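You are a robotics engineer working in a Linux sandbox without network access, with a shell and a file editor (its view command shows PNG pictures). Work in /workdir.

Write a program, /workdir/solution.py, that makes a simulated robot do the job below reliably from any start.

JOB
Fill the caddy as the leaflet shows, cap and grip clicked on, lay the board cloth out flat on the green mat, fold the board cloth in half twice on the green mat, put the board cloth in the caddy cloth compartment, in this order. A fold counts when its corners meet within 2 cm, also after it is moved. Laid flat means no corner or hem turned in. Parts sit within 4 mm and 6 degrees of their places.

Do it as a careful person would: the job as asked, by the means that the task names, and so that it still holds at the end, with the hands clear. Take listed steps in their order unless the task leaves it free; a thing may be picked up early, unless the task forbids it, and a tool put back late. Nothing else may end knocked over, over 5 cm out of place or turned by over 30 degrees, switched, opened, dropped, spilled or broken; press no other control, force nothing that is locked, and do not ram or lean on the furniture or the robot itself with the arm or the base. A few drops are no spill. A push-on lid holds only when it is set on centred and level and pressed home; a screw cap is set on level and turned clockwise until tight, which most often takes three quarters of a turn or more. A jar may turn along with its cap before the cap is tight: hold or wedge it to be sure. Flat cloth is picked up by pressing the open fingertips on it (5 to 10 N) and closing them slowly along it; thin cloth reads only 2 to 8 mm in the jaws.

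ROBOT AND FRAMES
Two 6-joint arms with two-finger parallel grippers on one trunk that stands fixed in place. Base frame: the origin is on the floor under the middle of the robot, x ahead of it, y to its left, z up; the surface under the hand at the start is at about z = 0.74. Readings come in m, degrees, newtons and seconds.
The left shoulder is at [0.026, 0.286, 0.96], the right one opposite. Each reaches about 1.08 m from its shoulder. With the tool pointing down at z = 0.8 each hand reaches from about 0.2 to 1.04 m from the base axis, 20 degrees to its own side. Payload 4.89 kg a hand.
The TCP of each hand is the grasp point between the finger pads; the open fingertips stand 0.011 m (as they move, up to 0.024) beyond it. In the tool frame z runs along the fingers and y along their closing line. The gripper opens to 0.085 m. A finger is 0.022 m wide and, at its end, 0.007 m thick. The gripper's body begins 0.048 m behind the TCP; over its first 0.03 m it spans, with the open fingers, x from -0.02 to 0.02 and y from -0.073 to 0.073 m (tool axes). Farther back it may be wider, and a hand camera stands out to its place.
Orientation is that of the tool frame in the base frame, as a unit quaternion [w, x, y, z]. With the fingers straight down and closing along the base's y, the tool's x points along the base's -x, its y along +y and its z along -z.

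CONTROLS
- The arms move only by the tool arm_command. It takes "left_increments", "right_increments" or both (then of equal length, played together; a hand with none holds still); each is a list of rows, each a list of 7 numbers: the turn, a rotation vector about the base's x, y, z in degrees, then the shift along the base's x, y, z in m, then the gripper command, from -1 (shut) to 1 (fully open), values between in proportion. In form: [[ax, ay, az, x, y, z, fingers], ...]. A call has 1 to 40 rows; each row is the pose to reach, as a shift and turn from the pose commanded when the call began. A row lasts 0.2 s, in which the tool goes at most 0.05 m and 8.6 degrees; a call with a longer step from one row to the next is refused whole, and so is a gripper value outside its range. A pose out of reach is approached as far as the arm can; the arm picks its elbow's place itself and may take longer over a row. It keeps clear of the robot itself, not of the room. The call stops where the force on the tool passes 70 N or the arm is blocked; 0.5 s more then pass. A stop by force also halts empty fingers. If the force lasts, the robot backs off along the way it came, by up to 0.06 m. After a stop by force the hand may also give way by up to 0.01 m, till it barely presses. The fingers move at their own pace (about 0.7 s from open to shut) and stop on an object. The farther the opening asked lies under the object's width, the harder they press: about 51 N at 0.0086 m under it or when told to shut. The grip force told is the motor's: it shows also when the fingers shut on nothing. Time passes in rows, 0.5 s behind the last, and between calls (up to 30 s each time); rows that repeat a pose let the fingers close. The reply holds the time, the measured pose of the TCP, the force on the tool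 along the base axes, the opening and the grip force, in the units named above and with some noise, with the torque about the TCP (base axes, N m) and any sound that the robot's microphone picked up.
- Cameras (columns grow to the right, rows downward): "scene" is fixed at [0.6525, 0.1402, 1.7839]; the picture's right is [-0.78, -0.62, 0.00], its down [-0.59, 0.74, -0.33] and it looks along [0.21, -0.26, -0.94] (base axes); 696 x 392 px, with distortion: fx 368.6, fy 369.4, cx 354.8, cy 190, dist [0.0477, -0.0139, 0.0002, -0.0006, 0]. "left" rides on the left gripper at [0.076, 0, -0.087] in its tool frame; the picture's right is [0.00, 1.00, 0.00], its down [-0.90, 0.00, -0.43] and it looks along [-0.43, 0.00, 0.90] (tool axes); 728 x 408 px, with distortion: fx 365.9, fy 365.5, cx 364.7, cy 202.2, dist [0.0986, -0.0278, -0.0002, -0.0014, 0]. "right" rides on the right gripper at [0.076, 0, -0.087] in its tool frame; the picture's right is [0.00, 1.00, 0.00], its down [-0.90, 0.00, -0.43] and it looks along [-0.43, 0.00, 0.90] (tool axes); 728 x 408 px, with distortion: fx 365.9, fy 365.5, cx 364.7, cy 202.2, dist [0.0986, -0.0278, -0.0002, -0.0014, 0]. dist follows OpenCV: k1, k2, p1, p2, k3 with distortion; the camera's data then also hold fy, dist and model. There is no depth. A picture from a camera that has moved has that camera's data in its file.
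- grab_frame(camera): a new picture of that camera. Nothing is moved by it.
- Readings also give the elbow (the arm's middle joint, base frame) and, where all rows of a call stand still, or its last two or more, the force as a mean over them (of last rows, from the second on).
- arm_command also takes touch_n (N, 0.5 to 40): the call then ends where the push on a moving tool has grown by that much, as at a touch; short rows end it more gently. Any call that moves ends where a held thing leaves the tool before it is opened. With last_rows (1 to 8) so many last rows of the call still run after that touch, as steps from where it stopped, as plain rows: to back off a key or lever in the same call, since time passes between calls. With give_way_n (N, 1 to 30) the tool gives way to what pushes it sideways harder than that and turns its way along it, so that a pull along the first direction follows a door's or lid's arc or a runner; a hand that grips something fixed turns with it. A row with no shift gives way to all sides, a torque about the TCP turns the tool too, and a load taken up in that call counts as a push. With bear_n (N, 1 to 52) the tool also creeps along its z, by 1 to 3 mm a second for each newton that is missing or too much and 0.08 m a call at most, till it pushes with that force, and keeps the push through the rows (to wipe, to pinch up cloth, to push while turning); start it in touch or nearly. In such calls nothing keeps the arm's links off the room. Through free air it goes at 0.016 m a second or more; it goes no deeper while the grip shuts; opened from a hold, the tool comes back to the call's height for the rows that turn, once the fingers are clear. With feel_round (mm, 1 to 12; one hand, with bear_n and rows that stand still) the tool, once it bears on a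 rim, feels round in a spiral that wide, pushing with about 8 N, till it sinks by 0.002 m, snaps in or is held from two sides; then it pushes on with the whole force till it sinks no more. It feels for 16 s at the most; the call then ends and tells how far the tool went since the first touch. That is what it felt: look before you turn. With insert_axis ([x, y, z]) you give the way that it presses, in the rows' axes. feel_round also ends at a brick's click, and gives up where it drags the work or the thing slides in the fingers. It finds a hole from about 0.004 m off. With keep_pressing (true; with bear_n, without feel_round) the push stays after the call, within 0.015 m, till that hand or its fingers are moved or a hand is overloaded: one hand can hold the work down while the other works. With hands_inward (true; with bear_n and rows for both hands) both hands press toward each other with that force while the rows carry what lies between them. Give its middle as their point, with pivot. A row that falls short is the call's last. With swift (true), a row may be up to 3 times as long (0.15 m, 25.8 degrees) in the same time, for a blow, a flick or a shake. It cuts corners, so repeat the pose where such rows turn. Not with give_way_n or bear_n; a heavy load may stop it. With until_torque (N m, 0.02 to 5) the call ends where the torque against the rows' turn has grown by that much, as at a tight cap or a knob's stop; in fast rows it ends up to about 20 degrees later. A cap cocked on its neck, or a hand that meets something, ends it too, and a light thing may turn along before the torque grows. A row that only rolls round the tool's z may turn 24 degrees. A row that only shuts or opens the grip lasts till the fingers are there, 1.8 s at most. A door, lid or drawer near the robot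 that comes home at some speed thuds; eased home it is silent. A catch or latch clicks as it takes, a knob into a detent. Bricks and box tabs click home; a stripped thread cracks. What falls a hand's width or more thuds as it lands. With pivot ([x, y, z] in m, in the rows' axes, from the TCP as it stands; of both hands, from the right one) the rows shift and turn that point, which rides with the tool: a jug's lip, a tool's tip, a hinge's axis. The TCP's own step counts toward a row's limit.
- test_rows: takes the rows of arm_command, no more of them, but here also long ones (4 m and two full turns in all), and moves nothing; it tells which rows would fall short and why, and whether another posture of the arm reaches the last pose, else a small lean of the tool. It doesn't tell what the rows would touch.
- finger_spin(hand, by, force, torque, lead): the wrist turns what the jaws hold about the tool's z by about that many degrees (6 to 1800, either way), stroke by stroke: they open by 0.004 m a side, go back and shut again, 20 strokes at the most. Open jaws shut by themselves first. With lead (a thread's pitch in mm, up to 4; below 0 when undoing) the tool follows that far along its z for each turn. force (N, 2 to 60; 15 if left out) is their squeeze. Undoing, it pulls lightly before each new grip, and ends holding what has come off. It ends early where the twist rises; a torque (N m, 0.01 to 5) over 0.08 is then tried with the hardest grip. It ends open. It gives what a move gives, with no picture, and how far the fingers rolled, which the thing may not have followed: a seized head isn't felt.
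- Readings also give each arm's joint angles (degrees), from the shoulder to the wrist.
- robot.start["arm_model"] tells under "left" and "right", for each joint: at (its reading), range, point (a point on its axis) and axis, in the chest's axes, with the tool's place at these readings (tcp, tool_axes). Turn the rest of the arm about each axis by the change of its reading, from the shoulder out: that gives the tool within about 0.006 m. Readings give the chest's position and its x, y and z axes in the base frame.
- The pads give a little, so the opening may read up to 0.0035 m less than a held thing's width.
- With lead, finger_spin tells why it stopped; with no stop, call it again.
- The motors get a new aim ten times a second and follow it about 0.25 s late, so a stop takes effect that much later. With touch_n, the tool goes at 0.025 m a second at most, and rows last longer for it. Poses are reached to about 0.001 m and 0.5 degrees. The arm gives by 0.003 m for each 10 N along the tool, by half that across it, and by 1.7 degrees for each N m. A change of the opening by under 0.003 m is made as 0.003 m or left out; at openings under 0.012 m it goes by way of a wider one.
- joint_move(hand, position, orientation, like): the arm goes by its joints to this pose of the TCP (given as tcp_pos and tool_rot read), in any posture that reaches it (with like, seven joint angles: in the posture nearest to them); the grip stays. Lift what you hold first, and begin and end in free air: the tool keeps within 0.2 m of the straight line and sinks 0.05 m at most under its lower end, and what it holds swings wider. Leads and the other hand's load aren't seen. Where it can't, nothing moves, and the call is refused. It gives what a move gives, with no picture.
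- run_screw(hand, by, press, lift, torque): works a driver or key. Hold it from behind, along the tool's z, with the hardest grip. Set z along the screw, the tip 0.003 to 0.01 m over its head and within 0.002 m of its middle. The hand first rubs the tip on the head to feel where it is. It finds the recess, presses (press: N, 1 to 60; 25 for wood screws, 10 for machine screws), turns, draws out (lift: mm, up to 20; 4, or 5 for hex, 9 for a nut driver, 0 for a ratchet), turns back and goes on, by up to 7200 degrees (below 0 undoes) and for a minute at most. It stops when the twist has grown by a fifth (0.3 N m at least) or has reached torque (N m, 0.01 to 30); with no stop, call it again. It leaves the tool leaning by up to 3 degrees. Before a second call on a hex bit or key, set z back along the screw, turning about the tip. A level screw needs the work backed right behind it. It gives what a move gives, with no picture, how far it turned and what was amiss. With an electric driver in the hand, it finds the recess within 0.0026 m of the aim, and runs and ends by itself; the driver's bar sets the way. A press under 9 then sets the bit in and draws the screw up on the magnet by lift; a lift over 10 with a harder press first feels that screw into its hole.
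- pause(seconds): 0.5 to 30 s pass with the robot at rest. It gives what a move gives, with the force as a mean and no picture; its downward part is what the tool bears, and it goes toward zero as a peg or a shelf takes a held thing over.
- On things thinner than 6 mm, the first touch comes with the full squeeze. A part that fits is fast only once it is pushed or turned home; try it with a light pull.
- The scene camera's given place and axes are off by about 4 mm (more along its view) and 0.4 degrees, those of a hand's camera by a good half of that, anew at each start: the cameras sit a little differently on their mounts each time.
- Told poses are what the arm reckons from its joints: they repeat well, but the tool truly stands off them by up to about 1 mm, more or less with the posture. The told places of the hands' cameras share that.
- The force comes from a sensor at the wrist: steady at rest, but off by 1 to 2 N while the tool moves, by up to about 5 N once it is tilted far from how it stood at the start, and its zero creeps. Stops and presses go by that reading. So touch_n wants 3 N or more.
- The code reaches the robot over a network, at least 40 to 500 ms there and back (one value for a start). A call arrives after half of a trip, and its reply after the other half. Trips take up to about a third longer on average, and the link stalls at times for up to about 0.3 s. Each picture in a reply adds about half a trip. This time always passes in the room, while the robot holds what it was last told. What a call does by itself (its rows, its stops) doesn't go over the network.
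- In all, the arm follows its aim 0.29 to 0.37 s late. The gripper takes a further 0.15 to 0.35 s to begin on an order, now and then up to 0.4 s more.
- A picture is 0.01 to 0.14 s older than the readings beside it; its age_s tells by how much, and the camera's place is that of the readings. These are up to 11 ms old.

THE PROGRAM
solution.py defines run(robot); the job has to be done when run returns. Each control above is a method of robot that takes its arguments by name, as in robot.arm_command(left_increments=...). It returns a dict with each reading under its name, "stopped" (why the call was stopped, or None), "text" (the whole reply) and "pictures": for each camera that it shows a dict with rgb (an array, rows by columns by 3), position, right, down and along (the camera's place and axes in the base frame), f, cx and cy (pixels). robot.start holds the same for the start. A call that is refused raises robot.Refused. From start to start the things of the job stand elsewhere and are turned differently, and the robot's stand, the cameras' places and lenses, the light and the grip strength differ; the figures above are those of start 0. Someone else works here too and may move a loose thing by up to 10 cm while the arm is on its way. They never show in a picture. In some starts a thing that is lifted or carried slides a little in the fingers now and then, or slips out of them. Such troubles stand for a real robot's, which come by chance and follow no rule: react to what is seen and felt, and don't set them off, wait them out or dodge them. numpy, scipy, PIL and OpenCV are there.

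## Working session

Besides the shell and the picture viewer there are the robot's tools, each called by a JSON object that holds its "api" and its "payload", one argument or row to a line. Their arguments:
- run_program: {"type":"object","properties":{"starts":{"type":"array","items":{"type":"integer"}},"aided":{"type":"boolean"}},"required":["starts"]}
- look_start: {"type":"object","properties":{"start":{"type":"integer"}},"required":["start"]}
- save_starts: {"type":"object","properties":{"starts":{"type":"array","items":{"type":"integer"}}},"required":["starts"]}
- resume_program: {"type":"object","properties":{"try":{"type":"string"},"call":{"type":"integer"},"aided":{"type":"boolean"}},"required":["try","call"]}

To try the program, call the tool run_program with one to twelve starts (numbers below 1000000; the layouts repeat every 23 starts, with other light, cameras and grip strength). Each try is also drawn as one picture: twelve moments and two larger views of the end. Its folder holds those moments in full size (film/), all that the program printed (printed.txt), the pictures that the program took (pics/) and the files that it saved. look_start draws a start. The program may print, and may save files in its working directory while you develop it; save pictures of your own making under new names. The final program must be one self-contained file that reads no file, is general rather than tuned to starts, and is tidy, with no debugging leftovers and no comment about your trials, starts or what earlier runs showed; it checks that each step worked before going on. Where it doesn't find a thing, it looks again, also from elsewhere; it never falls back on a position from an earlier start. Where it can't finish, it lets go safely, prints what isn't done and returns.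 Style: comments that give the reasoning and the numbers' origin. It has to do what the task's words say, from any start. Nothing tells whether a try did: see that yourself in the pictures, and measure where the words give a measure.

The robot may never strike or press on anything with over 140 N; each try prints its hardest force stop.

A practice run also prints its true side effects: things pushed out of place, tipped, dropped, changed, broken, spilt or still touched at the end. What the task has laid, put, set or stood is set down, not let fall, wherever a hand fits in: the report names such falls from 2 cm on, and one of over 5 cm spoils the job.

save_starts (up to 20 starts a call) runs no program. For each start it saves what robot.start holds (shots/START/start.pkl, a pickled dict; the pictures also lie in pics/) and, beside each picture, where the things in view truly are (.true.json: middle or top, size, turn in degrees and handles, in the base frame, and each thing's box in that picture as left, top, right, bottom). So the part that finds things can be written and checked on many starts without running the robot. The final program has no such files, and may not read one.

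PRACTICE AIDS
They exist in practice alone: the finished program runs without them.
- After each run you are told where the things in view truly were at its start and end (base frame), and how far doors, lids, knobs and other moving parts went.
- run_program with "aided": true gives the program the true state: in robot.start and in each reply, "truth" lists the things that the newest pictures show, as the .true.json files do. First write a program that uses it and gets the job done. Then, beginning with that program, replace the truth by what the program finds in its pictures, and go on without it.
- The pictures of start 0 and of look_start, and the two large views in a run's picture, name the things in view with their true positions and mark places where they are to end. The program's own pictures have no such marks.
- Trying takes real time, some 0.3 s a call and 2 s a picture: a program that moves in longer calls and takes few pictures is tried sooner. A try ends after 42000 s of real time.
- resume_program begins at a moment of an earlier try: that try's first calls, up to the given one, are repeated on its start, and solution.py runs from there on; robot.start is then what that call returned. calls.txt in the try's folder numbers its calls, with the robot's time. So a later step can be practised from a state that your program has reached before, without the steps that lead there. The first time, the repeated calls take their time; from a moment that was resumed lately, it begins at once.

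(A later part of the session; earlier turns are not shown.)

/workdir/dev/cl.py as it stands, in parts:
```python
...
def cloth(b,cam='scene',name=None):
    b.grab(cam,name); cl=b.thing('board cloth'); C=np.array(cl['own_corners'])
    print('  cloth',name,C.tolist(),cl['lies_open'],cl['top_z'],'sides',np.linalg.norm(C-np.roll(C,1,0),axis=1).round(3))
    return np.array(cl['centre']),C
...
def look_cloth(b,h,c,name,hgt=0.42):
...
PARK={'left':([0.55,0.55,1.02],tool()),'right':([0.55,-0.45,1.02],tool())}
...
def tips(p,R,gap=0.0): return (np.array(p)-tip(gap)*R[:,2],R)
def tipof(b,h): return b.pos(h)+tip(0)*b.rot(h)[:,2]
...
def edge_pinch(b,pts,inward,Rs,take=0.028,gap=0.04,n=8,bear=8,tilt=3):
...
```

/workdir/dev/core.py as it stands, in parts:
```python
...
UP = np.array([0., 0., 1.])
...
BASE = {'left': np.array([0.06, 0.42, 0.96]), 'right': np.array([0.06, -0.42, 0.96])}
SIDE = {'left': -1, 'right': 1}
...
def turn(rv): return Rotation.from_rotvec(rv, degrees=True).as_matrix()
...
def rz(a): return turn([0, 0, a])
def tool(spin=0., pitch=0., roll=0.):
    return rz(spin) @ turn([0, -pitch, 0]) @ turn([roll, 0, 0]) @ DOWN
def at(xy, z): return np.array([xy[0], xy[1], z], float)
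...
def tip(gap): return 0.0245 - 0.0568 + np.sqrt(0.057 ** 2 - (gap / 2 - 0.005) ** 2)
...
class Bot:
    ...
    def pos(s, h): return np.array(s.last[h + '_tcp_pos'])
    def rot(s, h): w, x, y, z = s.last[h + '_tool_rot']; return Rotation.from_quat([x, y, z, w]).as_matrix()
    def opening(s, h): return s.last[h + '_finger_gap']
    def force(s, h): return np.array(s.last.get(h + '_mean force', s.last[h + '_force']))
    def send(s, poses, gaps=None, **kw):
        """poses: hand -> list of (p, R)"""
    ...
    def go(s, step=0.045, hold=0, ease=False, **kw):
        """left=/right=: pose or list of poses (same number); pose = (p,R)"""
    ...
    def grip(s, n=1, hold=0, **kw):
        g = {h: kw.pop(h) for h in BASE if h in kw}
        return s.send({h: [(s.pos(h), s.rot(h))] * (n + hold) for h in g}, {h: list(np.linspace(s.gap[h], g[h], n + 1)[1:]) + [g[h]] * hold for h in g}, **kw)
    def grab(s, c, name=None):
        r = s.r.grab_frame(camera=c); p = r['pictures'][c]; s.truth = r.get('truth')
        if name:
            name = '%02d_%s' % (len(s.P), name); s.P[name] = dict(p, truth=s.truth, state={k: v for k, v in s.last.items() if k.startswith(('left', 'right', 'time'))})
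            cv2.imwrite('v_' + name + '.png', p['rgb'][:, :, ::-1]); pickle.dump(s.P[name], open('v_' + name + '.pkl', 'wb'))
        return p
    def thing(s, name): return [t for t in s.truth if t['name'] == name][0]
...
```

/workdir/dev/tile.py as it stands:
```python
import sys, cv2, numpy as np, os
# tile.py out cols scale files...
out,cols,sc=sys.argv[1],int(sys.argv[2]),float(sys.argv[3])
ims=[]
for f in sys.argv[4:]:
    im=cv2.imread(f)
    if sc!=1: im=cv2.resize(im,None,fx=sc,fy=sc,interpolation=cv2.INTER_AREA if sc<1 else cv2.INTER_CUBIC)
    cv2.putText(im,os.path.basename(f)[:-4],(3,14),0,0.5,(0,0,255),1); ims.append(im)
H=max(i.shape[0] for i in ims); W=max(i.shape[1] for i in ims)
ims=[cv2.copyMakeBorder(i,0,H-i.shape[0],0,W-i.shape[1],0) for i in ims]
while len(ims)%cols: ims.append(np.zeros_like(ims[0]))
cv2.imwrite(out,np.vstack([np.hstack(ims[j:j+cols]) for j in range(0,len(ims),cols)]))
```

View /workdir/dev/a.png

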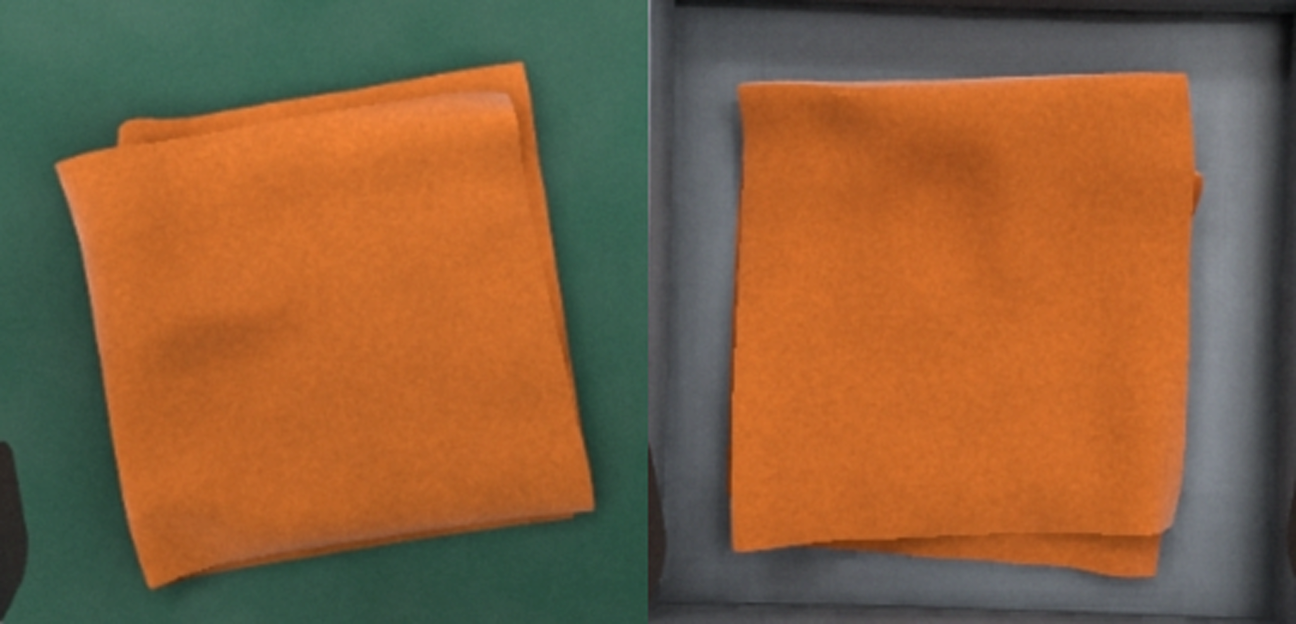

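```bash
cd /workdir; cat > dev/e17.py <<'EOF'
def edge(R,gap,xy,z):
    s=np.sign(-R[2,0]) if abs(R[2,0])>0.02 else 0
    return (at(xy,z)-tip(gap)*R[:,2]-s*0.011*R[:,0],R)
def spread(C): return round(max(np.linalg.norm(a-b) for a in C for b in C),3)
def fold2(b):
    L,Rr='left','right'; G=0.04
    RL=tool(180,-20); RR=tool(0,20)
    b.go(left=([0.8,0.1,0.9],tool(-120,0))); b.go(left=([0.83,0.02,0.85],RL))
    c,C=cloth(b); y=C[:,1].mean(); xh=C[:2,0].mean(); b.gap[L]=b.gap[Rr]=G; xc=xh-0.143
    b.go(left=[edge(RL,G,[xh-0.010,y],0.79),edge(RL,G,[xh-0.010,y],0.752)])
    b.go(left=edge(RL,G,[xh-0.010,y],0.735),touch_n=3)
    b.go(left=(b.pos(L)+[-0.008,0,-0.0005],None),step=0.003)
    b.go(left=[(b.pos(L)+[0,0,0.012],None),edge(RL,G,[xh-0.004,y],0.755)],hold=1); b.grab(L,'lip')
    b.go(left=edge(RL,G,[xh-0.004,y],0.735),touch_n=4)
    b.grip(left=0,n=5,hold=2,bear_n=8,insert_axis=[0,0,-1]); print(b.opening(L))
    b.go(left=(b.pos(L)+[0,0,0.008],None),step=0.01); b.go(left=(b.pos(L)+[0,0,-0.004],None),step=0.01)
    b.grip(left=0.035,n=2); RL=tool(180,3)
    b.go(left=[(b.pos(L)+[0,0,0.03],None),tips([xh-0.012,y,0.79],RL,0.035)],right=[([0.6,-0.2,0.9],RR),edge(RR,G,[xh-0.20,y],0.78)]); cloth(b,L,'tent')
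    b.go(left=tips([xh-0.012,y,0.751],RL,0.035),right=edge(RR,G,[xc,y],0.76),step=0.02); b.go(right=edge(RR,G,[xc,y],0.735),touch_n=4)
    b.grip(right=0,n=5,hold=2,bear_n=8,insert_axis=[0,0,-1])
    b.grip(left=0,n=3,hold=2); print(b.opening(L),b.opening(Rr))
    cloth(b,L,'pinched')
    T0={h:tipof(b,h) for h in BASE}; R0={h:b.rot(h) for h in BASE}; m=(T0[L]+T0[Rr])/2
    def pose(h,x,y,z,spin,tilt=0):
        M=turn([0,-tilt,0])@rz(spin); return tips(np.array([x,y,z])+M@(T0[h]-m),M@R0[h])
    b.go(**{h:pose(h,m[0],m[1],0.90,0) for h in BASE},step=0.02,hold=2)
    b.go(**{h:[pose(h,m[0]+(0.88-m[0])*t,m[1],0.90,90*t,15*t) for t in np.linspace(0,1,7)[1:]] for h in BASE},hold=2); cloth(b,'scene')
    b.go(**{h:[pose(h,x,m[1],z,90,t) for x,z,t in [(0.90,0.87,20),(0.885,0.86,20),(0.84,0.853,20),(0.79,0.82,30),(0.745,0.775,40),(0.715,0.757,45)]] for h in BASE},step=0.015,hold=1)
    b.grip(left=0.025,right=0.025,n=2)
    b.go(**{h:[(b.pos(h)-0.04*(turn([0,-45,0])@-UP),None),(b.pos(h)+[-0.03,0,0.12],None)] for h in BASE})
def run(robot):
    b=Bot(robot); L,Rr='left','right'
    b.gap[Rr]=0.03; b.go(right=[([0.728,-0.304,0.9],tool(90)),([0.728,-0.304,0.777],tool(90))]); b.grip(right=0,hold=1)
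    b.go(right=([0.603,-0.29,0.777],tool(89)),step=0.02); b.grip(right=0.03); b.go(right=[([0.6,-0.3,0.9],tool(90)),PARK[Rr]])
    fold2(b); b.go(right=PARK['right'])
    T=look_cloth(b,'left',[0.78,0.01],'fold2',0.3); print(T.C.tolist(),'spread',spread(T.C))
    P=T.P; y1,y0=P[:,1].max(),P[:,1].min(); ys={L:y1-0.020,Rr:y0+0.016}
    pts={h:np.array([P[abs(P[:,1]-y)<0.008,0].min(),y]) for h,y in ys.items()}
    b.go(left=([0.7,0.12,0.9],tool(-90,12)))
    edge_pinch(b,pts,[1,0],{h:tool(SIDE[h]*90,12) for h in BASE},take=0.034,gap=0.044,tilt=7); cloth(b,L,'spine')
    T0={h:tipof(b,h) for h in BASE}; R0={h:b.rot(h) for h in BASE}; m=(T0[L]+T0[Rr])/2; y=m[1]
    def pose(h,x,y,z,tilt=0):
        M=turn([0,-tilt,0]); return tips(np.array([x,y,z])+M@(T0[h]-m),M@R0[h])
    b.go(**{h:[pose(h,m[0]+0.01,y,0.80),pose(h,m[0]+0.04,y,0.87),pose(h,m[0]+0.05,y,0.92,10)] for h in BASE},step=0.02,hold=2); c,C=cloth(b)
    cx,cy=b.thing('caddy cloth compartment')['top'][:2]
    b.go(**{h:[pose(h,cx+0.075,cy,0.92,15)] for h in BASE},step=0.03,hold=2,ease=True)
    b.go(**{h:[pose(h,cx+x,cy,z,t) for x,z,t in [(0.07,0.86,15),(0.04,0.85,15),(0.005,0.82,20),(-0.03,0.78,28),(-0.045,0.762,28)]] for h in BASE},step=0.015,hold=1)
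    print(b.force(L),b.force(Rr))
    b.grip(right=0.02,left=0.02,n=2)
    b.go(**{h:(b.pos(h)+[-0.04,0,0.10],None) for h in BASE}); b.go(left=PARK[L])
    T=look_cloth(b,Rr,[cx,cy],'stowed',0.3); print(T.C.tolist(),'spread',spread(T.C))
EOF
cat dev/core.py dev/cl.py dev/e17.py > solution.py
```

```text
(no output)
```

{"api": "resume_program", "payload": {
  "try": "016_start9",
  "call": 74,
  "aided": true
}}

```text
start 9: the program ran to its end; ended at 374 s after 50 calls; force stops 0; side effects: none; picture: runs/033_start9/film.png
truly, at the start (base frame, m): kit caddy middle [0.881, -0.304, 0.758], turned -89.0 degrees; kit pen middle [0.945, -0.528, 0.812], turned -90.0 degrees; kit pen middle [0.945, -0.436, 0.812], turned -90.0 degrees; kit pen middle [0.945, -0.574, 0.812], turned -90.0 degrees; kit pen middle [0.945, -0.482, 0.812], turned -90.0 degrees; cleaner bottle middle [0.956, -0.623, 0.798], turned 35.0 degrees; eraser pad middle [0.653, -0.49, 0.751], turned -156.0 degrees; spray cap middle [1.027, -0.49, 0.755], turned 69.0 degrees; eraser grip middle [0.789, -0.506, 0.751], turned -138.0 degrees; board cloth middle [0.882, 0.263, 0.758], its own corners [[0.772, 0.229, 0.742], [0.879, 0.228, 0.741], [0.927, 0.386, 0.745], [0.921, 0.161, 0.743]], 30% lying open; green mat top [0.835, 0.008, 0.742], turned -90.0 degrees; caddy cloth compartment top [0.829, -0.305, 0.744], turned -89.0 degrees
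truly, at the end (base frame, m): kit caddy middle [0.757, -0.299, 0.758], turned -92.0 degrees; kit pen middle [0.945, -0.528, 0.812], turned -90.0 degrees; kit pen middle [0.945, -0.436, 0.812], turned -90.0 degrees; kit pen middle [0.945, -0.574, 0.812], turned -90.0 degrees; kit pen middle [0.945, -0.482, 0.812], turned -90.0 degrees; cleaner bottle middle [0.956, -0.623, 0.798], turned 35.0 degrees; eraser pad middle [0.653, -0.49, 0.751], turned -156.0 degrees; spray cap middle [1.027, -0.49, 0.755], turned 69.0 degrees; eraser grip middle [0.789, -0.506, 0.751], turned -138.0 degrees; board cloth middle [0.721, -0.325, 0.758], its own corners [[0.799, -0.325, 0.754], [0.801, -0.334, 0.746], [0.745, -0.248, 0.748], [0.771, -0.251, 0.745]], 26% lying open; green mat top [0.835, 0.008, 0.742], turned -90.0 degrees; caddy cloth compartment top [0.705, -0.298, 0.744], turned -92.0 degrees; leaflet middle [1.171, -0.261, 0.873], turned -93.0 degrees
  cloth None [[0.835, -0.137, 0.743], [0.833, 0.161, 0.743], [0.831, 0.167, 0.747], [0.831, -0.13, 0.745]] 0.52 0.751 sides [0.008 0.298 0.007 0.297]
0.006
  cloth tent [[0.847, -0.119, 0.743], [0.845, 0.143, 0.744], [0.842, 0.152, 0.749], [0.842, -0.112, 0.745]] 0.49 0.768 sides [0.009 0.262 0.011 0.264]
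0.004 0.002
  cloth pinched [[0.831, -0.122, 0.743], [0.834, 0.147, 0.744], [0.833, 0.145, 0.746], [0.827, -0.106, 0.745]] 0.45 0.77 sides [0.017 0.269 0.003 0.251]
  cloth None [[0.895, 0.083, 0.761], [0.877, 0.083, 0.762], [0.869, 0.083, 0.771], [0.894, 0.078, 0.78]] 0.09 0.919 sides [0.02  0.018 0.012 0.027]
   fold2 area 0.0242 open 0.28 top 0.763 sides [0.017 0.007 0.011 0.008]
[[0.854, 0.084, 0.744], [0.852, 0.077, 0.743], [0.842, 0.081, 0.743], [0.837, 0.086, 0.747]] spread 0.018
edge pinched [('left', [0.7218, 0.0709, 0.7458], 0.002), ('right', [0.7258, -0.0474, 0.7451], 0.002)]
  cloth spine [[0.861, 0.079, 0.744], [0.858, 0.073, 0.743], [0.845, 0.079, 0.743], [0.833, 0.088, 0.743]] 0.25 0.765 sides [0.029 0.007 0.014 0.015]
  cloth None [[0.815, -0.014, 0.743], [0.805, -0.01, 0.743], [0.776, 0.064, 0.766], [0.782, 0.073, 0.799]] 0.12 0.927 sides [0.109 0.011 0.083 0.035]
[0.1 2.2 2.4] [-1.6 -2.   1.2]
   stowed area 0.0238 open 0.26 top 0.793 sides [0.08  0.012 0.103 0.026]
[[0.799, -0.325, 0.754], [0.801, -0.334, 0.746], [0.745, -0.248, 0.748], [0.771, -0.251, 0.745]] spread 0.103
```

```bash
cd /workdir/runs/033_start9; python ../../dev/tile.py /workdir/dev/a.png 2 0.8 v_0[012345]*.png
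```

```text
(no output)
```

View /workdir/dev/a.png

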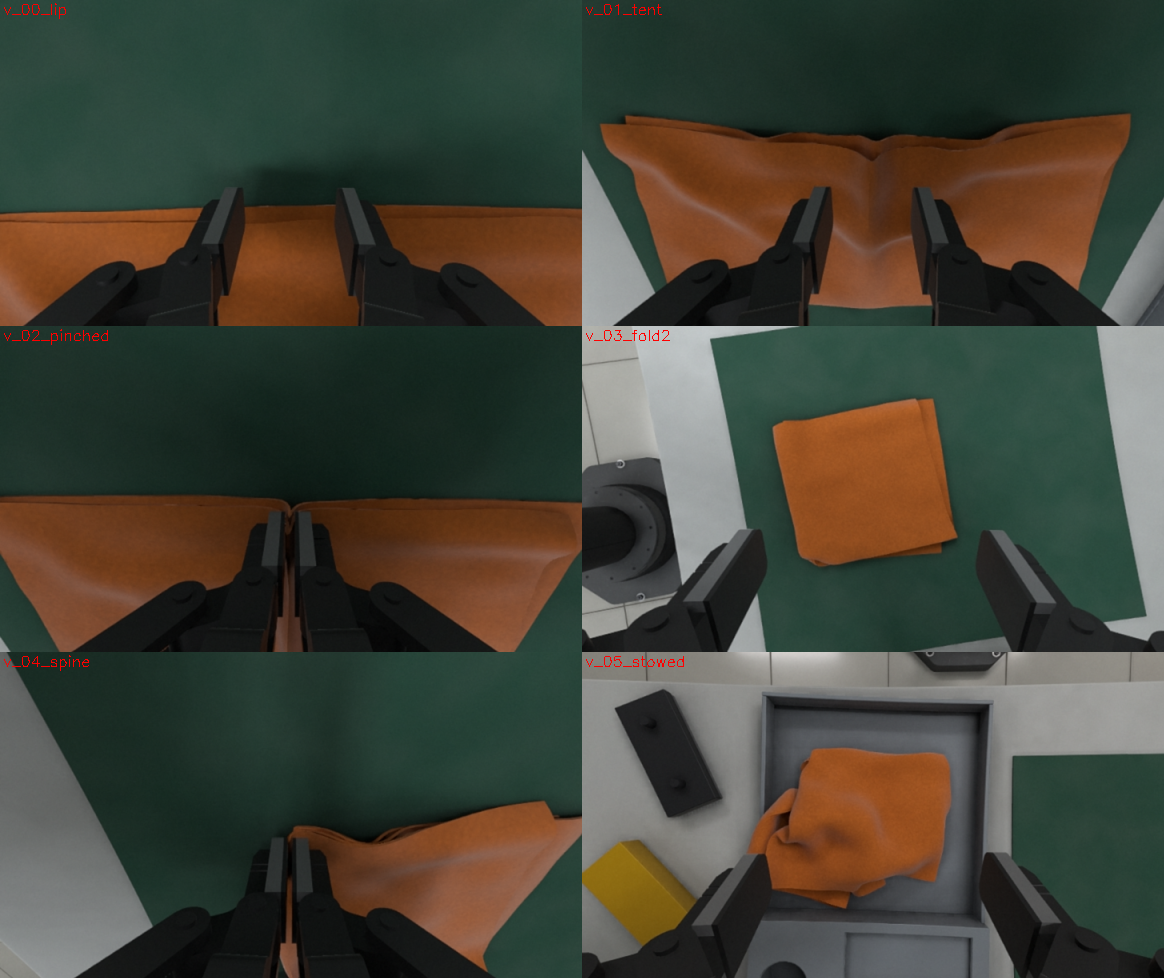

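```bash
cd /workdir; cat > dev/e18.py <<'EOF'
def edge(R,gap,xy,z):
    s=np.sign(-R[2,0]) if abs(R[2,0])>0.02 else 0
    return (at(xy,z)-tip(gap)*R[:,2]-s*0.011*R[:,0],R)
def spread(C): return round(max(np.linalg.norm(a-b) for a in C for b in C),3)
def fold2(b):
    L,Rr='left','right'; G=0.042
    RL=tool(180,-9); RR=tool(0,28)
    b.go(left=([0.8,0.1,0.9],tool(-120,0))); b.go(left=([0.83,0.02,0.85],RL))
    c,C=cloth(b); y=C[:,1].mean(); xh=C[:2,0].mean(); b.gap[L]=b.gap[Rr]=G; xc=xh-0.143
    b.go(left=[edge(RL,G,[xh-0.010,y],0.79),edge(RL,G,[xh-0.010,y],0.752)],right=[([0.6,-0.2,0.9],RR),edge(RR,G,[xh-0.20,y],0.78)])
    b.go(left=edge(RL,G,[xh-0.010,y],0.735),touch_n=3)
    b.go(left=(b.pos(L)+[-0.009,0,-0.0005],None),step=0.003)
    b.go(left=[(b.pos(L)+[0,0,0.012],None),edge(RL,G,[xh-0.005,y],0.755)],hold=1)
    b.go(left=edge(RL,G,[xh-0.005,y],0.735),touch_n=4)
    b.go(right=edge(RR,G,[xc,y],0.76)); b.go(right=edge(RR,G,[xc,y],0.735),touch_n=4)
    b.grip(left=0,right=0,n=5,hold=2,bear_n=8,insert_axis=[0,0,-1]); print(b.opening(L),b.opening(Rr))
    b.go(**{h:(b.pos(h)+[0,0,0.008],None) for h in BASE},step=0.01); cloth(b,L,'pinched')
    b.grip(left=0.036,n=2); RL=tool(180,0)
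    b.go(left=tips([xh-0.016,y,0.753],RL,0.0),step=0.01); b.grab(L,'regrip')
    b.grip(left=0,n=3,hold=2); print(b.opening(L),b.opening(Rr)); cloth(b)
    T0={h:tipof(b,h) for h in BASE}; R0={h:b.rot(h) for h in BASE}; m=(T0[L]+T0[Rr])/2
    def pose(h,x,y,z,spin,tilt=0):
        M=turn([0,-tilt,0])@rz(spin); return tips(np.array([x,y,z])+M@(T0[h]-m),M@R0[h])
    b.go(**{h:pose(h,m[0],m[1],0.90,0) for h in BASE},step=0.02,hold=2)
    b.go(**{h:[pose(h,m[0]+(0.86-m[0])*t,m[1],0.90,90*t,15*t) for t in np.linspace(0,1,7)[1:]] for h in BASE},hold=2); cloth(b,'scene')
    b.go(**{h:[pose(h,x-0.025,m[1],z,90,t) for x,z,t in [(0.90,0.875,20),(0.885,0.865,20),(0.84,0.858,20),(0.79,0.825,30),(0.745,0.778,40),(0.715,0.759,45)]] for h in BASE},step=0.015,hold=1)
    b.grip(left=0.025,right=0.025,n=2)
    b.go(**{h:[(b.pos(h)-0.04*(turn([0,-45,0])@-UP),None),(b.pos(h)+[-0.03,0,0.12],None)] for h in BASE})
def carry(b):
    L,Rr='left','right'
    T=look_cloth(b,'left',[0.76,0.01],'fold2',0.3); print(T.C.tolist(),'spread',spread(T.C))
    P=T.P; y1,y0=P[:,1].max(),P[:,1].min(); ys={L:y1-0.020,Rr:y0+0.016}
    pts={h:np.array([P[abs(P[:,1]-y)<0.008,0].min(),y]) for h,y in ys.items()}
    b.go(left=([0.7,0.12,0.9],tool(-90,12)))
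    edge_pinch(b,pts,[1,0],{h:tool(SIDE[h]*90,12) for h in BASE},take=0.018,gap=0.028,tilt=4,n=6); cloth(b,L,'spine')
    T0={h:tipof(b,h) for h in BASE}; R0={h:tool(SIDE[h]*90,12) for h in BASE}; m=(T0[L]+T0[Rr])/2; y=m[1]
    def pose(h,x,y,z,tilt=0):
        M=turn([0,-tilt,0]); return tips(np.array([x,y,z])+M@(T0[h]-m),M@R0[h])
    b.go(**{h:[pose(h,m[0]-0.01,y,0.752,10),pose(h,0.572,y,0.749,45)] for h in BASE},step=0.015); cloth(b)
    b.grip(left=0.06,right=0.06,n=3); b.go(**{h:pose(h,0.585,y,0.752,40) for h in BASE},step=0.01); cloth(b,L,'over')
    b.grip(left=0,right=0,n=5,hold=2); print(b.opening(L),b.opening(Rr),b.force(L),b.force(Rr)); cloth(b,L,'faces')
    b.go(**{h:[pose(h,0.60,y,0.80,30),pose(h,0.64,y,0.87,15),pose(h,0.68,y,0.92,10)] for h in BASE},step=0.02,hold=2); c,C=cloth(b)
    cx,cy=b.thing('caddy cloth compartment')['top'][:2]
    b.go(**{h:[pose(h,cx+0.075,cy,0.92,15)] for h in BASE},step=0.03,hold=2,ease=True)
    b.go(**{h:[pose(h,cx+x,cy,z,t) for x,z,t in [(0.07,0.86,15),(0.04,0.85,15),(0.005,0.82,20),(-0.03,0.78,30),(-0.043,0.763,32)]] for h in BASE},step=0.015,hold=1)
    print(b.force(L),b.force(Rr))
    b.grip(right=0.02,left=0.02,n=2)
    b.go(**{h:(b.pos(h)+[-0.05,0,0.09],None) for h in BASE}); b.go(left=PARK[L])
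    T=look_cloth(b,Rr,[cx,cy],'stowed',0.3); print(T.C.tolist(),'spread',spread(T.C))
def run(robot):
    b=Bot(robot); L,Rr='left','right'
    fold2(b); b.go(right=PARK['right']); carry(b)
EOF
cat dev/core.py dev/cl.py dev/e18.py > solution.py; sed -n '75,82p' runs/033_start9/calls.txt
```

```text
75 217.4 s arm_command
76 219.6 s arm_command
77 222.0 s arm_command
78 223.7 s arm_command
79 228.0 s arm_command
80 234.5 s arm_command
81 236.8 s arm_command
82 240.3 s arm_command
```

{"api": "resume_program", "payload": {
  "try": "033_start9",
  "call": 79,
  "aided": true
}}

```text
start 9: the program ran to its end; ended at 376 s after 50 calls; force stops 0; side effects: none; picture: runs/034_start9/film.png
truly, at the start (base frame, m): kit caddy middle [0.881, -0.304, 0.758], turned -89.0 degrees; kit pen middle [0.945, -0.528, 0.812], turned -90.0 degrees; kit pen middle [0.945, -0.436, 0.812], turned -90.0 degrees; kit pen middle [0.945, -0.574, 0.812], turned -90.0 degrees; kit pen middle [0.945, -0.482, 0.812], turned -90.0 degrees; cleaner bottle middle [0.956, -0.623, 0.798], turned 35.0 degrees; eraser pad middle [0.653, -0.49, 0.751], turned -156.0 degrees; spray cap middle [1.027, -0.49, 0.755], turned 69.0 degrees; eraser grip middle [0.789, -0.506, 0.751], turned -138.0 degrees; board cloth middle [0.882, 0.263, 0.758], its own corners [[0.772, 0.229, 0.742], [0.879, 0.228, 0.741], [0.927, 0.386, 0.745], [0.921, 0.161, 0.743]], 30% lying open; green mat top [0.835, 0.008, 0.742], turned -90.0 degrees; caddy cloth compartment top [0.829, -0.305, 0.744], turned -89.0 degrees
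truly, at the end (base frame, m): kit caddy middle [0.757, -0.299, 0.758], turned -92.0 degrees; kit pen middle [0.945, -0.528, 0.812], turned -90.0 degrees; kit pen middle [0.945, -0.436, 0.812], turned -90.0 degrees; kit pen middle [0.945, -0.574, 0.812], turned -90.0 degrees; kit pen middle [0.945, -0.482, 0.812], turned -90.0 degrees; cleaner bottle middle [0.956, -0.623, 0.798], turned 35.0 degrees; eraser pad middle [0.653, -0.49, 0.751], turned -156.0 degrees; spray cap middle [1.027, -0.49, 0.755], turned 69.0 degrees; eraser grip middle [0.789, -0.506, 0.751], turned -138.0 degrees; board cloth middle [0.75, 0.019, 0.745], its own corners [[0.826, 0.091, 0.744], [0.825, 0.087, 0.743], [0.814, 0.092, 0.743], [0.809, 0.088, 0.749]], 27% lying open; green mat top [0.835, 0.008, 0.742], turned -90.0 degrees; caddy cloth compartment top [0.705, -0.298, 0.744], turned -92.0 degrees; leaflet middle [1.171, -0.261, 0.873], turned -93.0 degrees
  cloth None [[0.835, -0.137, 0.743], [0.833, 0.161, 0.743], [0.831, 0.167, 0.747], [0.831, -0.13, 0.745]] 0.52 0.751 sides [0.008 0.298 0.007 0.297]
0.002 0.0028
  cloth pinched [[0.834, -0.12, 0.743], [0.835, 0.144, 0.743], [0.833, 0.148, 0.747], [0.83, -0.113, 0.745]] 0.46 0.777 sides [0.008 0.264 0.006 0.261]
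0.0044 0.0028
  cloth None [[0.834, -0.119, 0.743], [0.835, 0.144, 0.743], [0.834, 0.146, 0.746], [0.829, -0.103, 0.745]] 0.46 0.775 sides [0.017 0.263 0.004 0.249]
  cloth None [[0.869, 0.09, 0.761], [0.856, 0.085, 0.761], [0.853, 0.092, 0.773], [0.871, 0.077, 0.775]] 0.07 0.918 sides [0.019 0.014 0.014 0.024]
   fold2 area 0.0242 open 0.28 top 0.758 sides [0.016 0.006 0.012 0.007]
[[0.827, 0.093, 0.744], [0.825, 0.087, 0.743], [0.814, 0.092, 0.743], [0.812, 0.09, 0.749]] spread 0.016
edge pinched [('left', [0.6797, 0.0719, 0.7459], 0.0), ('right', [0.6878, -0.0453, 0.7458], 0.0)]
  cloth spine [[0.826, 0.092, 0.744], [0.825, 0.087, 0.743], [0.814, 0.092, 0.743], [0.812, 0.089, 0.749]] 0.27 0.76 sides [0.015 0.005 0.012 0.007]
   ! 334.0 stopped in row 4 (right hand): the held thing left the tool; the commanded pose is now the measured one
  cloth None [[0.826, 0.091, 0.744], [0.825, 0.087, 0.743], [0.814, 0.092, 0.743], [0.809, 0.088, 0.749]] 0.27 0.763 sides [0.018 0.004 0.012 0.009]
  cloth over [[0.826, 0.091, 0.744], [0.825, 0.087, 0.743], [0.814, 0.092, 0.743], [0.809, 0.088, 0.749]] 0.27 0.763 sides [0.018 0.004 0.012 0.009]
0.0 0.0 [0.09 2.57 2.41] [-1.86 -2.25  0.99]
  cloth faces [[0.826, 0.091, 0.744], [0.825, 0.087, 0.743], [0.814, 0.092, 0.743], [0.809, 0.088, 0.749]] 0.27 0.763 sides [0.018 0.004 0.012 0.009]
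  cloth None [[0.826, 0.091, 0.744], [0.825, 0.087, 0.743], [0.814, 0.092, 0.743], [0.809, 0.088, 0.749]] 0.27 0.763 sides [0.018 0.004 0.012 0.009]
[0.1 2.3 1.6] [-1.3 -2.1  1.1]
   stowed area 0.0053 open 0.27 top 0.763 sides [0.018 0.004 0.012 0.009]
[[0.826, 0.091, 0.744], [0.825, 0.087, 0.743], [0.814, 0.092, 0.743], [0.809, 0.088, 0.749]] spread 0.018
```

```bash
cd /workdir/runs/034_start9; python ../../dev/tile.py /workdir/dev/a.png 2 0.7 v_0[0-7]*.png
```

```text
(no output)
```

View /workdir/dev/a.png

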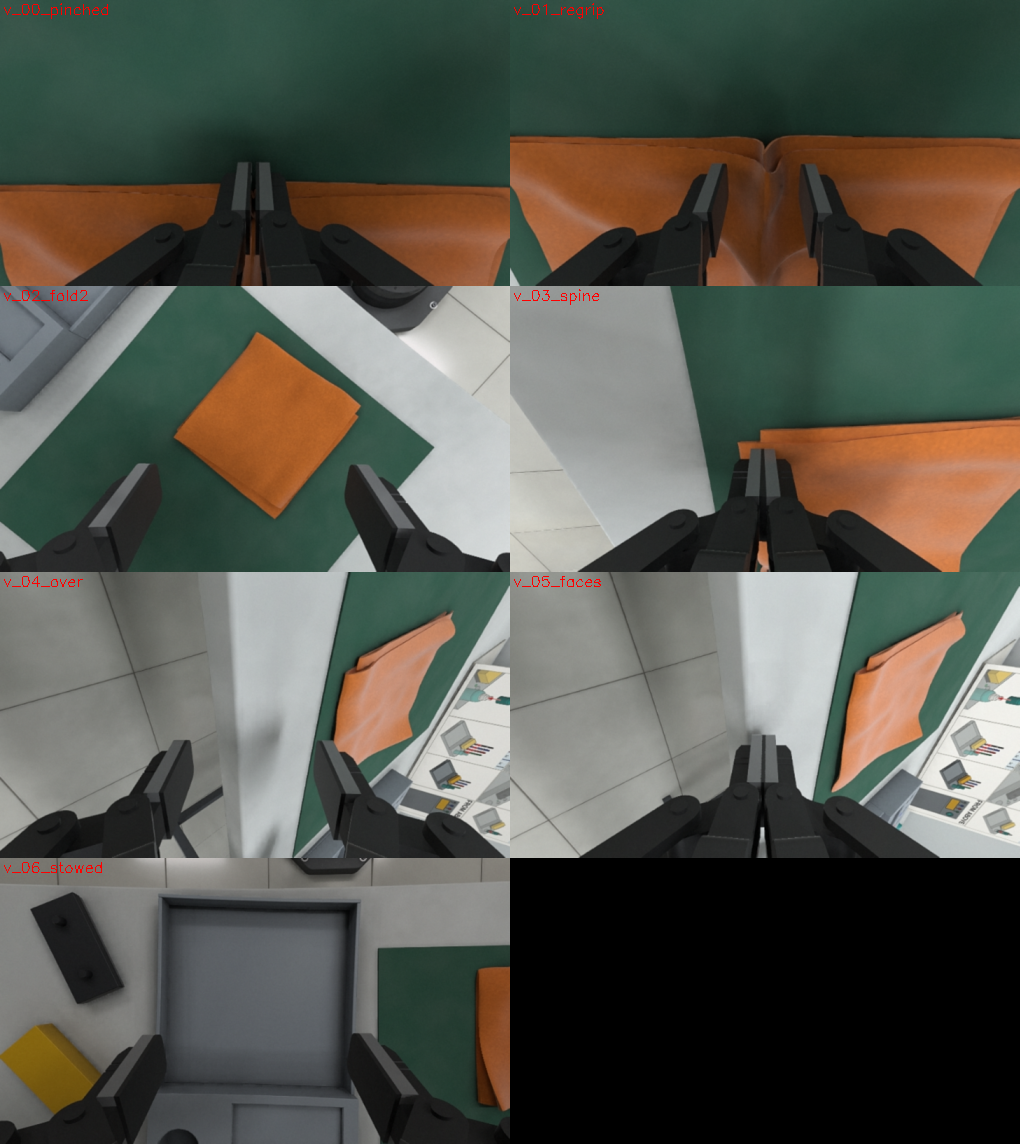

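```bash
cd /workdir; grep -n grab runs/034_start9/calls.txt | tail -12 | head -6; cat > dev/e19.py <<'EOF'
def spread(C): return round(max(np.linalg.norm(a-b) for a in C for b in C),3)
def scoop(b,pts,R0,take,gap,step=0.0038,n=8,bear=8):
    def pose(h,g,z):
        a=min(16,np.degrees(np.arcsin(min(1,step/(g+0.007))))); M=turn([0,-a,0])
        return tips(at(pts[h]+[take,0],z)-g/2*M[:,0],M@R0[h],g)
    for h in pts: b.gap[h]=gap
    b.go(**{h:[pose(h,gap,0.80),pose(h,gap,0.758)] for h in pts})
    for h in pts:
        b.go(**{h:pose(h,gap,0.738)},touch_n=5); b.go(**{h:(b.pos(h),None)},hold=2); print(h,b.pos(h)-pose(h,gap,0.742)[0],b.force(h),b.last[h+'_wrist_torque'])
    gs=[gap*(1-min(k,n)/n) for k in range(1,n+3)]
    off={h:b.pos(h)[2]-pose(h,gap,0.742)[0][2] for h in pts}
    b.send({h:[(pose(h,g,0.742+off[h])[0]-[0,0,tip(gap)-tip(g)]*np.array([0,0,0]),pose(h,g,0.742)[1]) for g in gs] for h in pts},{h:gs for h in pts},bear_n=bear,insert_axis=[0,0,-1])
    print('scooped',[(h,tipof(b,h).round(4).tolist(),b.opening(h)) for h in pts])
def run(robot):
    b=Bot(robot); L,Rr='left','right'
    T=look_cloth(b,'left',[0.76,0.01],'fold2',0.3)
    P=T.P; y1,y0=P[:,1].max(),P[:,1].min(); ys={L:y1-0.018,Rr:y0+0.015}
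    pts={h:np.array([P[abs(P[:,1]-y)<0.008,0].min(),y]) for h,y in ys.items()}
    b.go(left=([0.7,0.12,0.9],tool(-90,12))); R0={L:tool(-90,2),Rr:tool(90,7)}
    scoop(b,pts,R0,0.027,0.033); cloth(b,L,'spine')
    T0={h:tipof(b,h) for h in BASE}; m=(T0[L]+T0[Rr])/2; y=m[1]
    def pose(h,x,y,z,tilt=0):
        M=turn([0,-tilt,0]); return tips(np.array([x,y,z])+M@(T0[h]-m),M@R0[h])
    b.go(**{h:[pose(h,m[0]-0.01,y,0.752,20),pose(h,0.577,y,0.749,45)] for h in BASE},step=0.015); cloth(b)
    b.grip(left=0.06,right=0.06,n=3); b.go(**{h:pose(h,0.585,y,0.752,40) for h in BASE},step=0.01); cloth(b,L,'over')
    b.grip(left=0,right=0,n=5,hold=2); print(b.opening(L),b.opening(Rr),b.force(L),b.force(Rr)); cloth(b,L,'faces')
    b.go(**{h:[pose(h,0.60,y,0.80,30),pose(h,0.64,y,0.87,15),pose(h,0.68,y,0.92,10)] for h in BASE},step=0.02,hold=2); c,C=cloth(b)
    cx,cy=b.thing('caddy cloth compartment')['top'][:2]
    b.go(**{h:[pose(h,cx+0.075,cy,0.92,15)] for h in BASE},step=0.03,hold=2,ease=True)
    b.go(**{h:[pose(h,cx+x,cy,z,t) for x,z,t in [(0.07,0.86,15),(0.04,0.85,15),(0.005,0.82,20),(-0.03,0.78,30),(-0.043,0.763,32)]] for h in BASE},step=0.015,hold=1)
    print(b.force(L),b.force(Rr))
    b.grip(right=0.02,left=0.02,n=2)
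    b.go(**{h:(b.pos(h)+[-0.05,0,0.09],None) for h in BASE}); b.go(left=PARK[L])
    T=look_cloth(b,Rr,[cx,cy],'stowed',0.3); print(T.C.tolist(),'spread',spread(T.C))
EOF
cat dev/core.py dev/cl.py dev/e19.py > solution.py
```

```text
83:83 240.4 s grab_frame
93:93 262.5 s grab_frame
96:96 267.8 s grab_frame
98:98 280.7 s grab_frame
101:101 290.8 s grab_frame
107:107 314.4 s grab_frame
```

{"api": "resume_program", "payload": {
  "try": "034_start9",
  "call": 106,
  "aided": true
}}

```text
start 9: the program ran to its end; ended at 381 s after 26 calls; force stops 0; side effects: none; picture: runs/035_start9/film.png
truly, at the start (base frame, m): kit caddy middle [0.881, -0.304, 0.758], turned -89.0 degrees; kit pen middle [0.945, -0.528, 0.812], turned -90.0 degrees; kit pen middle [0.945, -0.436, 0.812], turned -90.0 degrees; kit pen middle [0.945, -0.574, 0.812], turned -90.0 degrees; kit pen middle [0.945, -0.482, 0.812], turned -90.0 degrees; cleaner bottle middle [0.956, -0.623, 0.798], turned 35.0 degrees; eraser pad middle [0.653, -0.49, 0.751], turned -156.0 degrees; spray cap middle [1.027, -0.49, 0.755], turned 69.0 degrees; eraser grip middle [0.789, -0.506, 0.751], turned -138.0 degrees; board cloth middle [0.882, 0.263, 0.758], its own corners [[0.772, 0.229, 0.742], [0.879, 0.228, 0.741], [0.927, 0.386, 0.745], [0.921, 0.161, 0.743]], 30% lying open; green mat top [0.835, 0.008, 0.742], turned -90.0 degrees; caddy cloth compartment top [0.829, -0.305, 0.744], turned -89.0 degrees
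truly, at the end (base frame, m): kit caddy middle [0.757, -0.299, 0.758], turned -92.0 degrees; kit pen middle [0.945, -0.528, 0.812], turned -90.0 degrees; kit pen middle [0.945, -0.436, 0.812], turned -90.0 degrees; kit pen middle [0.945, -0.574, 0.812], turned -90.0 degrees; kit pen middle [0.945, -0.482, 0.812], turned -90.0 degrees; cleaner bottle middle [0.956, -0.623, 0.798], turned 35.0 degrees; eraser pad middle [0.653, -0.49, 0.751], turned -156.0 degrees; spray cap middle [1.027, -0.49, 0.755], turned 69.0 degrees; eraser grip middle [0.789, -0.506, 0.751], turned -138.0 degrees; board cloth middle [0.726, 0.012, 0.745], its own corners [[0.81, 0.072, 0.744], [0.809, 0.068, 0.743], [0.8, 0.076, 0.743], [0.795, 0.073, 0.749]], 27% lying open; green mat top [0.835, 0.008, 0.742], turned -90.0 degrees; caddy cloth compartment top [0.705, -0.298, 0.744], turned -92.0 degrees; leaflet middle [1.171, -0.261, 0.873], turned -93.0 degrees
   fold2 area 0.0242 open 0.28 top 0.758 sides [0.016 0.006 0.012 0.007]
left [0.0005 0.0003 0.0035] [-1.33  0.04  2.  ] [-0.04, -0.12, 0.0]
right [0.     0.0003 0.0047] [-0.14 -0.4   0.64] [0.07, 0.01, 0.0]
scooped [('left', [0.6899, 0.074, 0.7436], 0.0), ('right', [0.6976, -0.0464, 0.7446], 0.0032)]
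  cloth spine [[0.826, 0.093, 0.744], [0.826, 0.087, 0.743], [0.814, 0.092, 0.743], [0.809, 0.093, 0.748]] 0.25 0.77 sides [0.017 0.006 0.013 0.007]
   ! 339.7 stopped in row 4 (left hand): the held thing left the tool; the commanded pose is now the measured one
  cloth None [[0.81, 0.072, 0.744], [0.809, 0.068, 0.743], [0.8, 0.076, 0.743], [0.794, 0.073, 0.749]] 0.26 0.763 sides [0.017 0.004 0.012 0.009]
  cloth over [[0.81, 0.072, 0.744], [0.809, 0.068, 0.743], [0.8, 0.076, 0.743], [0.795, 0.073, 0.749]] 0.27 0.756 sides [0.016 0.004 0.012 0.008]
0.0 0.0 [-0.06  2.66  2.21] [-1.85 -2.11  1.11]
  cloth faces [[0.81, 0.072, 0.744], [0.809, 0.068, 0.743], [0.8, 0.076, 0.743], [0.795, 0.073, 0.749]] 0.27 0.756 sides [0.016 0.004 0.012 0.008]
  cloth None [[0.81, 0.072, 0.744], [0.809, 0.068, 0.743], [0.8, 0.076, 0.743], [0.795, 0.073, 0.749]] 0.27 0.756 sides [0.016 0.004 0.012 0.008]
   ! 360.7 left hand out of reach, approached as far as the arm can: row 15 (row 15: joint 3 at its end (1 is at the shoulder); short by 0.006 m and 0.0 degrees)
[-0.3  2.5  1.5] [-1.4 -1.7  1.1]
   stowed area 0.0065 open 0.27 top 0.756 sides [0.016 0.004 0.012 0.008]
[[0.81, 0.072, 0.744], [0.809, 0.068, 0.743], [0.8, 0.076, 0.743], [0.795, 0.073, 0.749]] spread 0.016
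```

```bash
cd /workdir/runs/035_start9; python ../../dev/tile.py /workdir/dev/a.png 2 0.7 v_0[1-7]*.png
```

```text
(no output)
```

View /workdir/dev/a.png

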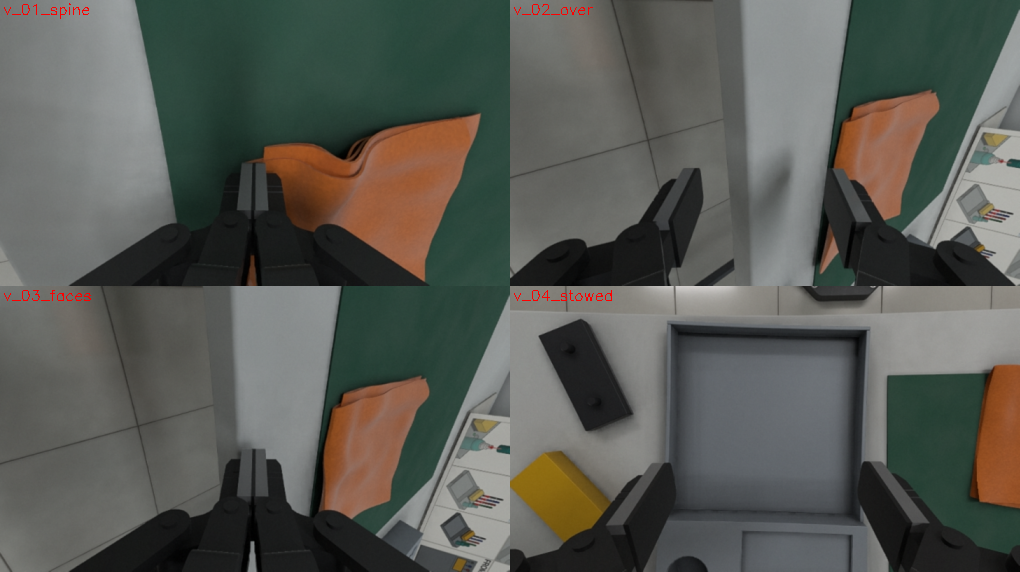

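```bash
cd /workdir; cat > dev/e20.py <<'EOF'
def spread(C): return round(max(np.linalg.norm(a-b) for a in C for b in C),3)
def run(robot):
    b=Bot(robot); L,Rr='left','right'
    T=look_cloth(b,'left',[0.76,0.01],'fold2',0.3)
    P=T.P; y1,y0=P[:,1].max(),P[:,1].min(); y=(y0+y1)/2
    x=np.mean([P[abs(P[:,1]-y-d)<0.004,0].min() for d in (-0.046,0.046)]); print(x,y)
    R=tool(0); g=0.085
    b.go(left=[tips([x+0.011,y,0.85],R,g),tips([x+0.011,y,0.76],R,g)]); b.go(left=tips([x+0.011,y,0.735],R,g),touch_n=6)
    b.go(left=(b.pos(L),None),hold=2,bear_n=12); print(b.force(L),b.last['left_wrist_torque'],b.pos(L)[2]-tip(g))
    b.go(left=(b.pos(L)+[0.585-0.015-x,0,0],None),step=0.008,bear_n=10); print(b.force(L),b.last['left_wrist_torque'],b.pos(L)[2]-tip(g))
    b.go(left=(b.pos(L)+[0,0,0.08],None),hold=1); cloth(b,L,'dragged')
    R0={L:tool(-90,10),Rr:tool(90,10)}; off={L:np.array([0,y1-0.020-y,0]),Rr:np.array([0,y0+0.016-y,0])}
    def pose(h,x,y,z,tilt=0):
        M=turn([0,-tilt,0]); return tips(np.array([x,y,z])+off[h],M@R0[h])
    b.gap[L]=b.gap[Rr]=0.05
    b.go(**{h:[pose(h,0.55,y,0.85,40),pose(h,0.56,y,0.76,55),pose(h,0.585,y,0.749,55)] for h in BASE}); cloth(b,L,'over')
    b.grip(left=0,right=0,n=4,hold=2); print(b.opening(L),b.opening(Rr),b.force(L),b.force(Rr))
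    b.go(**{h:pose(h,0.567,y,0.747,55) for h in BASE},step=0.008); b.grip(left=0.05,right=0.05,n=2)
    b.go(**{h:pose(h,0.585,y,0.752,40) for h in BASE},step=0.01); cloth(b,L,'over2')
    b.grip(left=0,right=0,n=4,hold=2); print(b.opening(L),b.opening(Rr),b.force(L),b.force(Rr)); cloth(b,L,'faces')
    b.go(**{h:[pose(h,0.60,y,0.80,30),pose(h,0.64,y,0.87,15),pose(h,0.68,y,0.92,10)] for h in BASE},step=0.02,hold=2); c,C=cloth(b)
    cx,cy=b.thing('caddy cloth compartment')['top'][:2]
    b.go(**{h:[pose(h,cx+0.075,cy,0.91,20)] for h in BASE},step=0.03,hold=2,ease=True)
    b.go(**{h:[pose(h,cx+x,cy,z,t) for x,z,t in [(0.07,0.86,20),(0.04,0.85,20),(0.005,0.82,20),(-0.03,0.78,30),(-0.043,0.763,32)]] for h in BASE},step=0.015,hold=1)
    print(b.force(L),b.force(Rr))
    b.grip(right=0.02,left=0.02,n=2)
    b.go(**{h:(b.pos(h)+[-0.05,0,0.09],None) for h in BASE}); b.go(left=PARK[L])
    T=look_cloth(b,Rr,[cx,cy],'stowed',0.3); print(T.C.tolist(),'spread',spread(T.C))
EOF
cat dev/core.py dev/cl.py dev/e20.py > solution.py
```

```text
(no output)
```

{"api": "resume_program", "payload": {
  "try": "034_start9",
  "call": 106,
  "aided": true
}}

```text
start 9: the program ran to its end; ended at 382 s after 26 calls; force stops 0; side effects: none; picture: runs/036_start9/film.png
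truly, at the start (base frame, m): kit caddy middle [0.881, -0.304, 0.758], turned -89.0 degrees; kit pen middle [0.945, -0.528, 0.812], turned -90.0 degrees; kit pen middle [0.945, -0.436, 0.812], turned -90.0 degrees; kit pen middle [0.945, -0.574, 0.812], turned -90.0 degrees; kit pen middle [0.945, -0.482, 0.812], turned -90.0 degrees; cleaner bottle middle [0.956, -0.623, 0.798], turned 35.0 degrees; eraser pad middle [0.653, -0.49, 0.751], turned -156.0 degrees; spray cap middle [1.027, -0.49, 0.755], turned 69.0 degrees; eraser grip middle [0.789, -0.506, 0.751], turned -138.0 degrees; board cloth middle [0.882, 0.263, 0.758], its own corners [[0.772, 0.229, 0.742], [0.879, 0.228, 0.741], [0.927, 0.386, 0.745], [0.921, 0.161, 0.743]], 30% lying open; green mat top [0.835, 0.008, 0.742], turned -90.0 degrees; caddy cloth compartment top [0.829, -0.305, 0.744], turned -89.0 degrees
truly, at the end (base frame, m): kit caddy middle [0.757, -0.299, 0.758], turned -92.0 degrees; kit pen middle [0.945, -0.528, 0.812], turned -90.0 degrees; kit pen middle [0.945, -0.436, 0.812], turned -90.0 degrees; kit pen middle [0.945, -0.574, 0.812], turned -90.0 degrees; kit pen middle [0.945, -0.482, 0.812], turned -90.0 degrees; cleaner bottle middle [0.956, -0.623, 0.798], turned 35.0 degrees; eraser pad middle [0.653, -0.49, 0.751], turned -156.0 degrees; spray cap middle [1.027, -0.49, 0.755], turned 69.0 degrees; eraser grip middle [0.789, -0.506, 0.751], turned -138.0 degrees; board cloth middle [0.738, 0.023, 0.745], its own corners [[0.808, 0.098, 0.744], [0.809, 0.094, 0.743], [0.796, 0.098, 0.743], [0.789, 0.095, 0.749]], 27% lying open; green mat top [0.835, 0.008, 0.742], turned -90.0 degrees; caddy cloth compartment top [0.705, -0.298, 0.744], turned -92.0 degrees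; leaflet middle [1.171, -0.261, 0.873], turned -93.0 degrees
   fold2 area 0.0242 open 0.28 top 0.758 sides [0.016 0.006 0.012 0.007]
0.667 0.015500000000000007
[-3.02  1.11  8.52] [0.05, -0.09, -0.01] 0.7444727359362374
[4.4 0.2 7.8] [0.06, -0.04, -0.02] 0.7388727359362375
  cloth dragged [[0.808, 0.098, 0.744], [0.809, 0.094, 0.743], [0.796, 0.098, 0.743], [0.789, 0.095, 0.749]] 0.27 0.765 sides [0.02  0.004 0.014 0.01 ]
  cloth over [[0.808, 0.098, 0.744], [0.809, 0.094, 0.743], [0.796, 0.098, 0.743], [0.789, 0.095, 0.749]] 0.27 0.765 sides [0.02  0.004 0.014 0.01 ]
0.0 0.0 [0.   3.21 2.75] [-4.88 -3.13  0.79]
  cloth over2 [[0.808, 0.098, 0.744], [0.809, 0.094, 0.743], [0.796, 0.098, 0.743], [0.789, 0.095, 0.749]] 0.27 0.765 sides [0.02  0.004 0.014 0.01 ]
0.0 0.0 [-0.38  2.39  1.92] [-2.37 -2.09  0.62]
  cloth faces [[0.808, 0.098, 0.744], [0.809, 0.094, 0.743], [0.796, 0.098, 0.743], [0.789, 0.095, 0.749]] 0.27 0.765 sides [0.02  0.004 0.014 0.01 ]
  cloth None [[0.808, 0.098, 0.744], [0.809, 0.094, 0.743], [0.796, 0.098, 0.743], [0.789, 0.095, 0.749]] 0.27 0.765 sides [0.02  0.004 0.014 0.01 ]
[0.  2.1 2.4] [-1.3 -1.6  1.1]
   stowed area 0.0053 open 0.27 top 0.765 sides [0.02  0.004 0.014 0.01 ]
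[[0.808, 0.098, 0.744], [0.809, 0.094, 0.743], [0.796, 0.098, 0.743], [0.789, 0.095, 0.749]] spread 0.021
```

```bash
cd /workdir/runs/036_start9; python ../../dev/tile.py /workdir/dev/a.png 2 0.7 v_0[1-7]*.png
```

```text
(no output)
```

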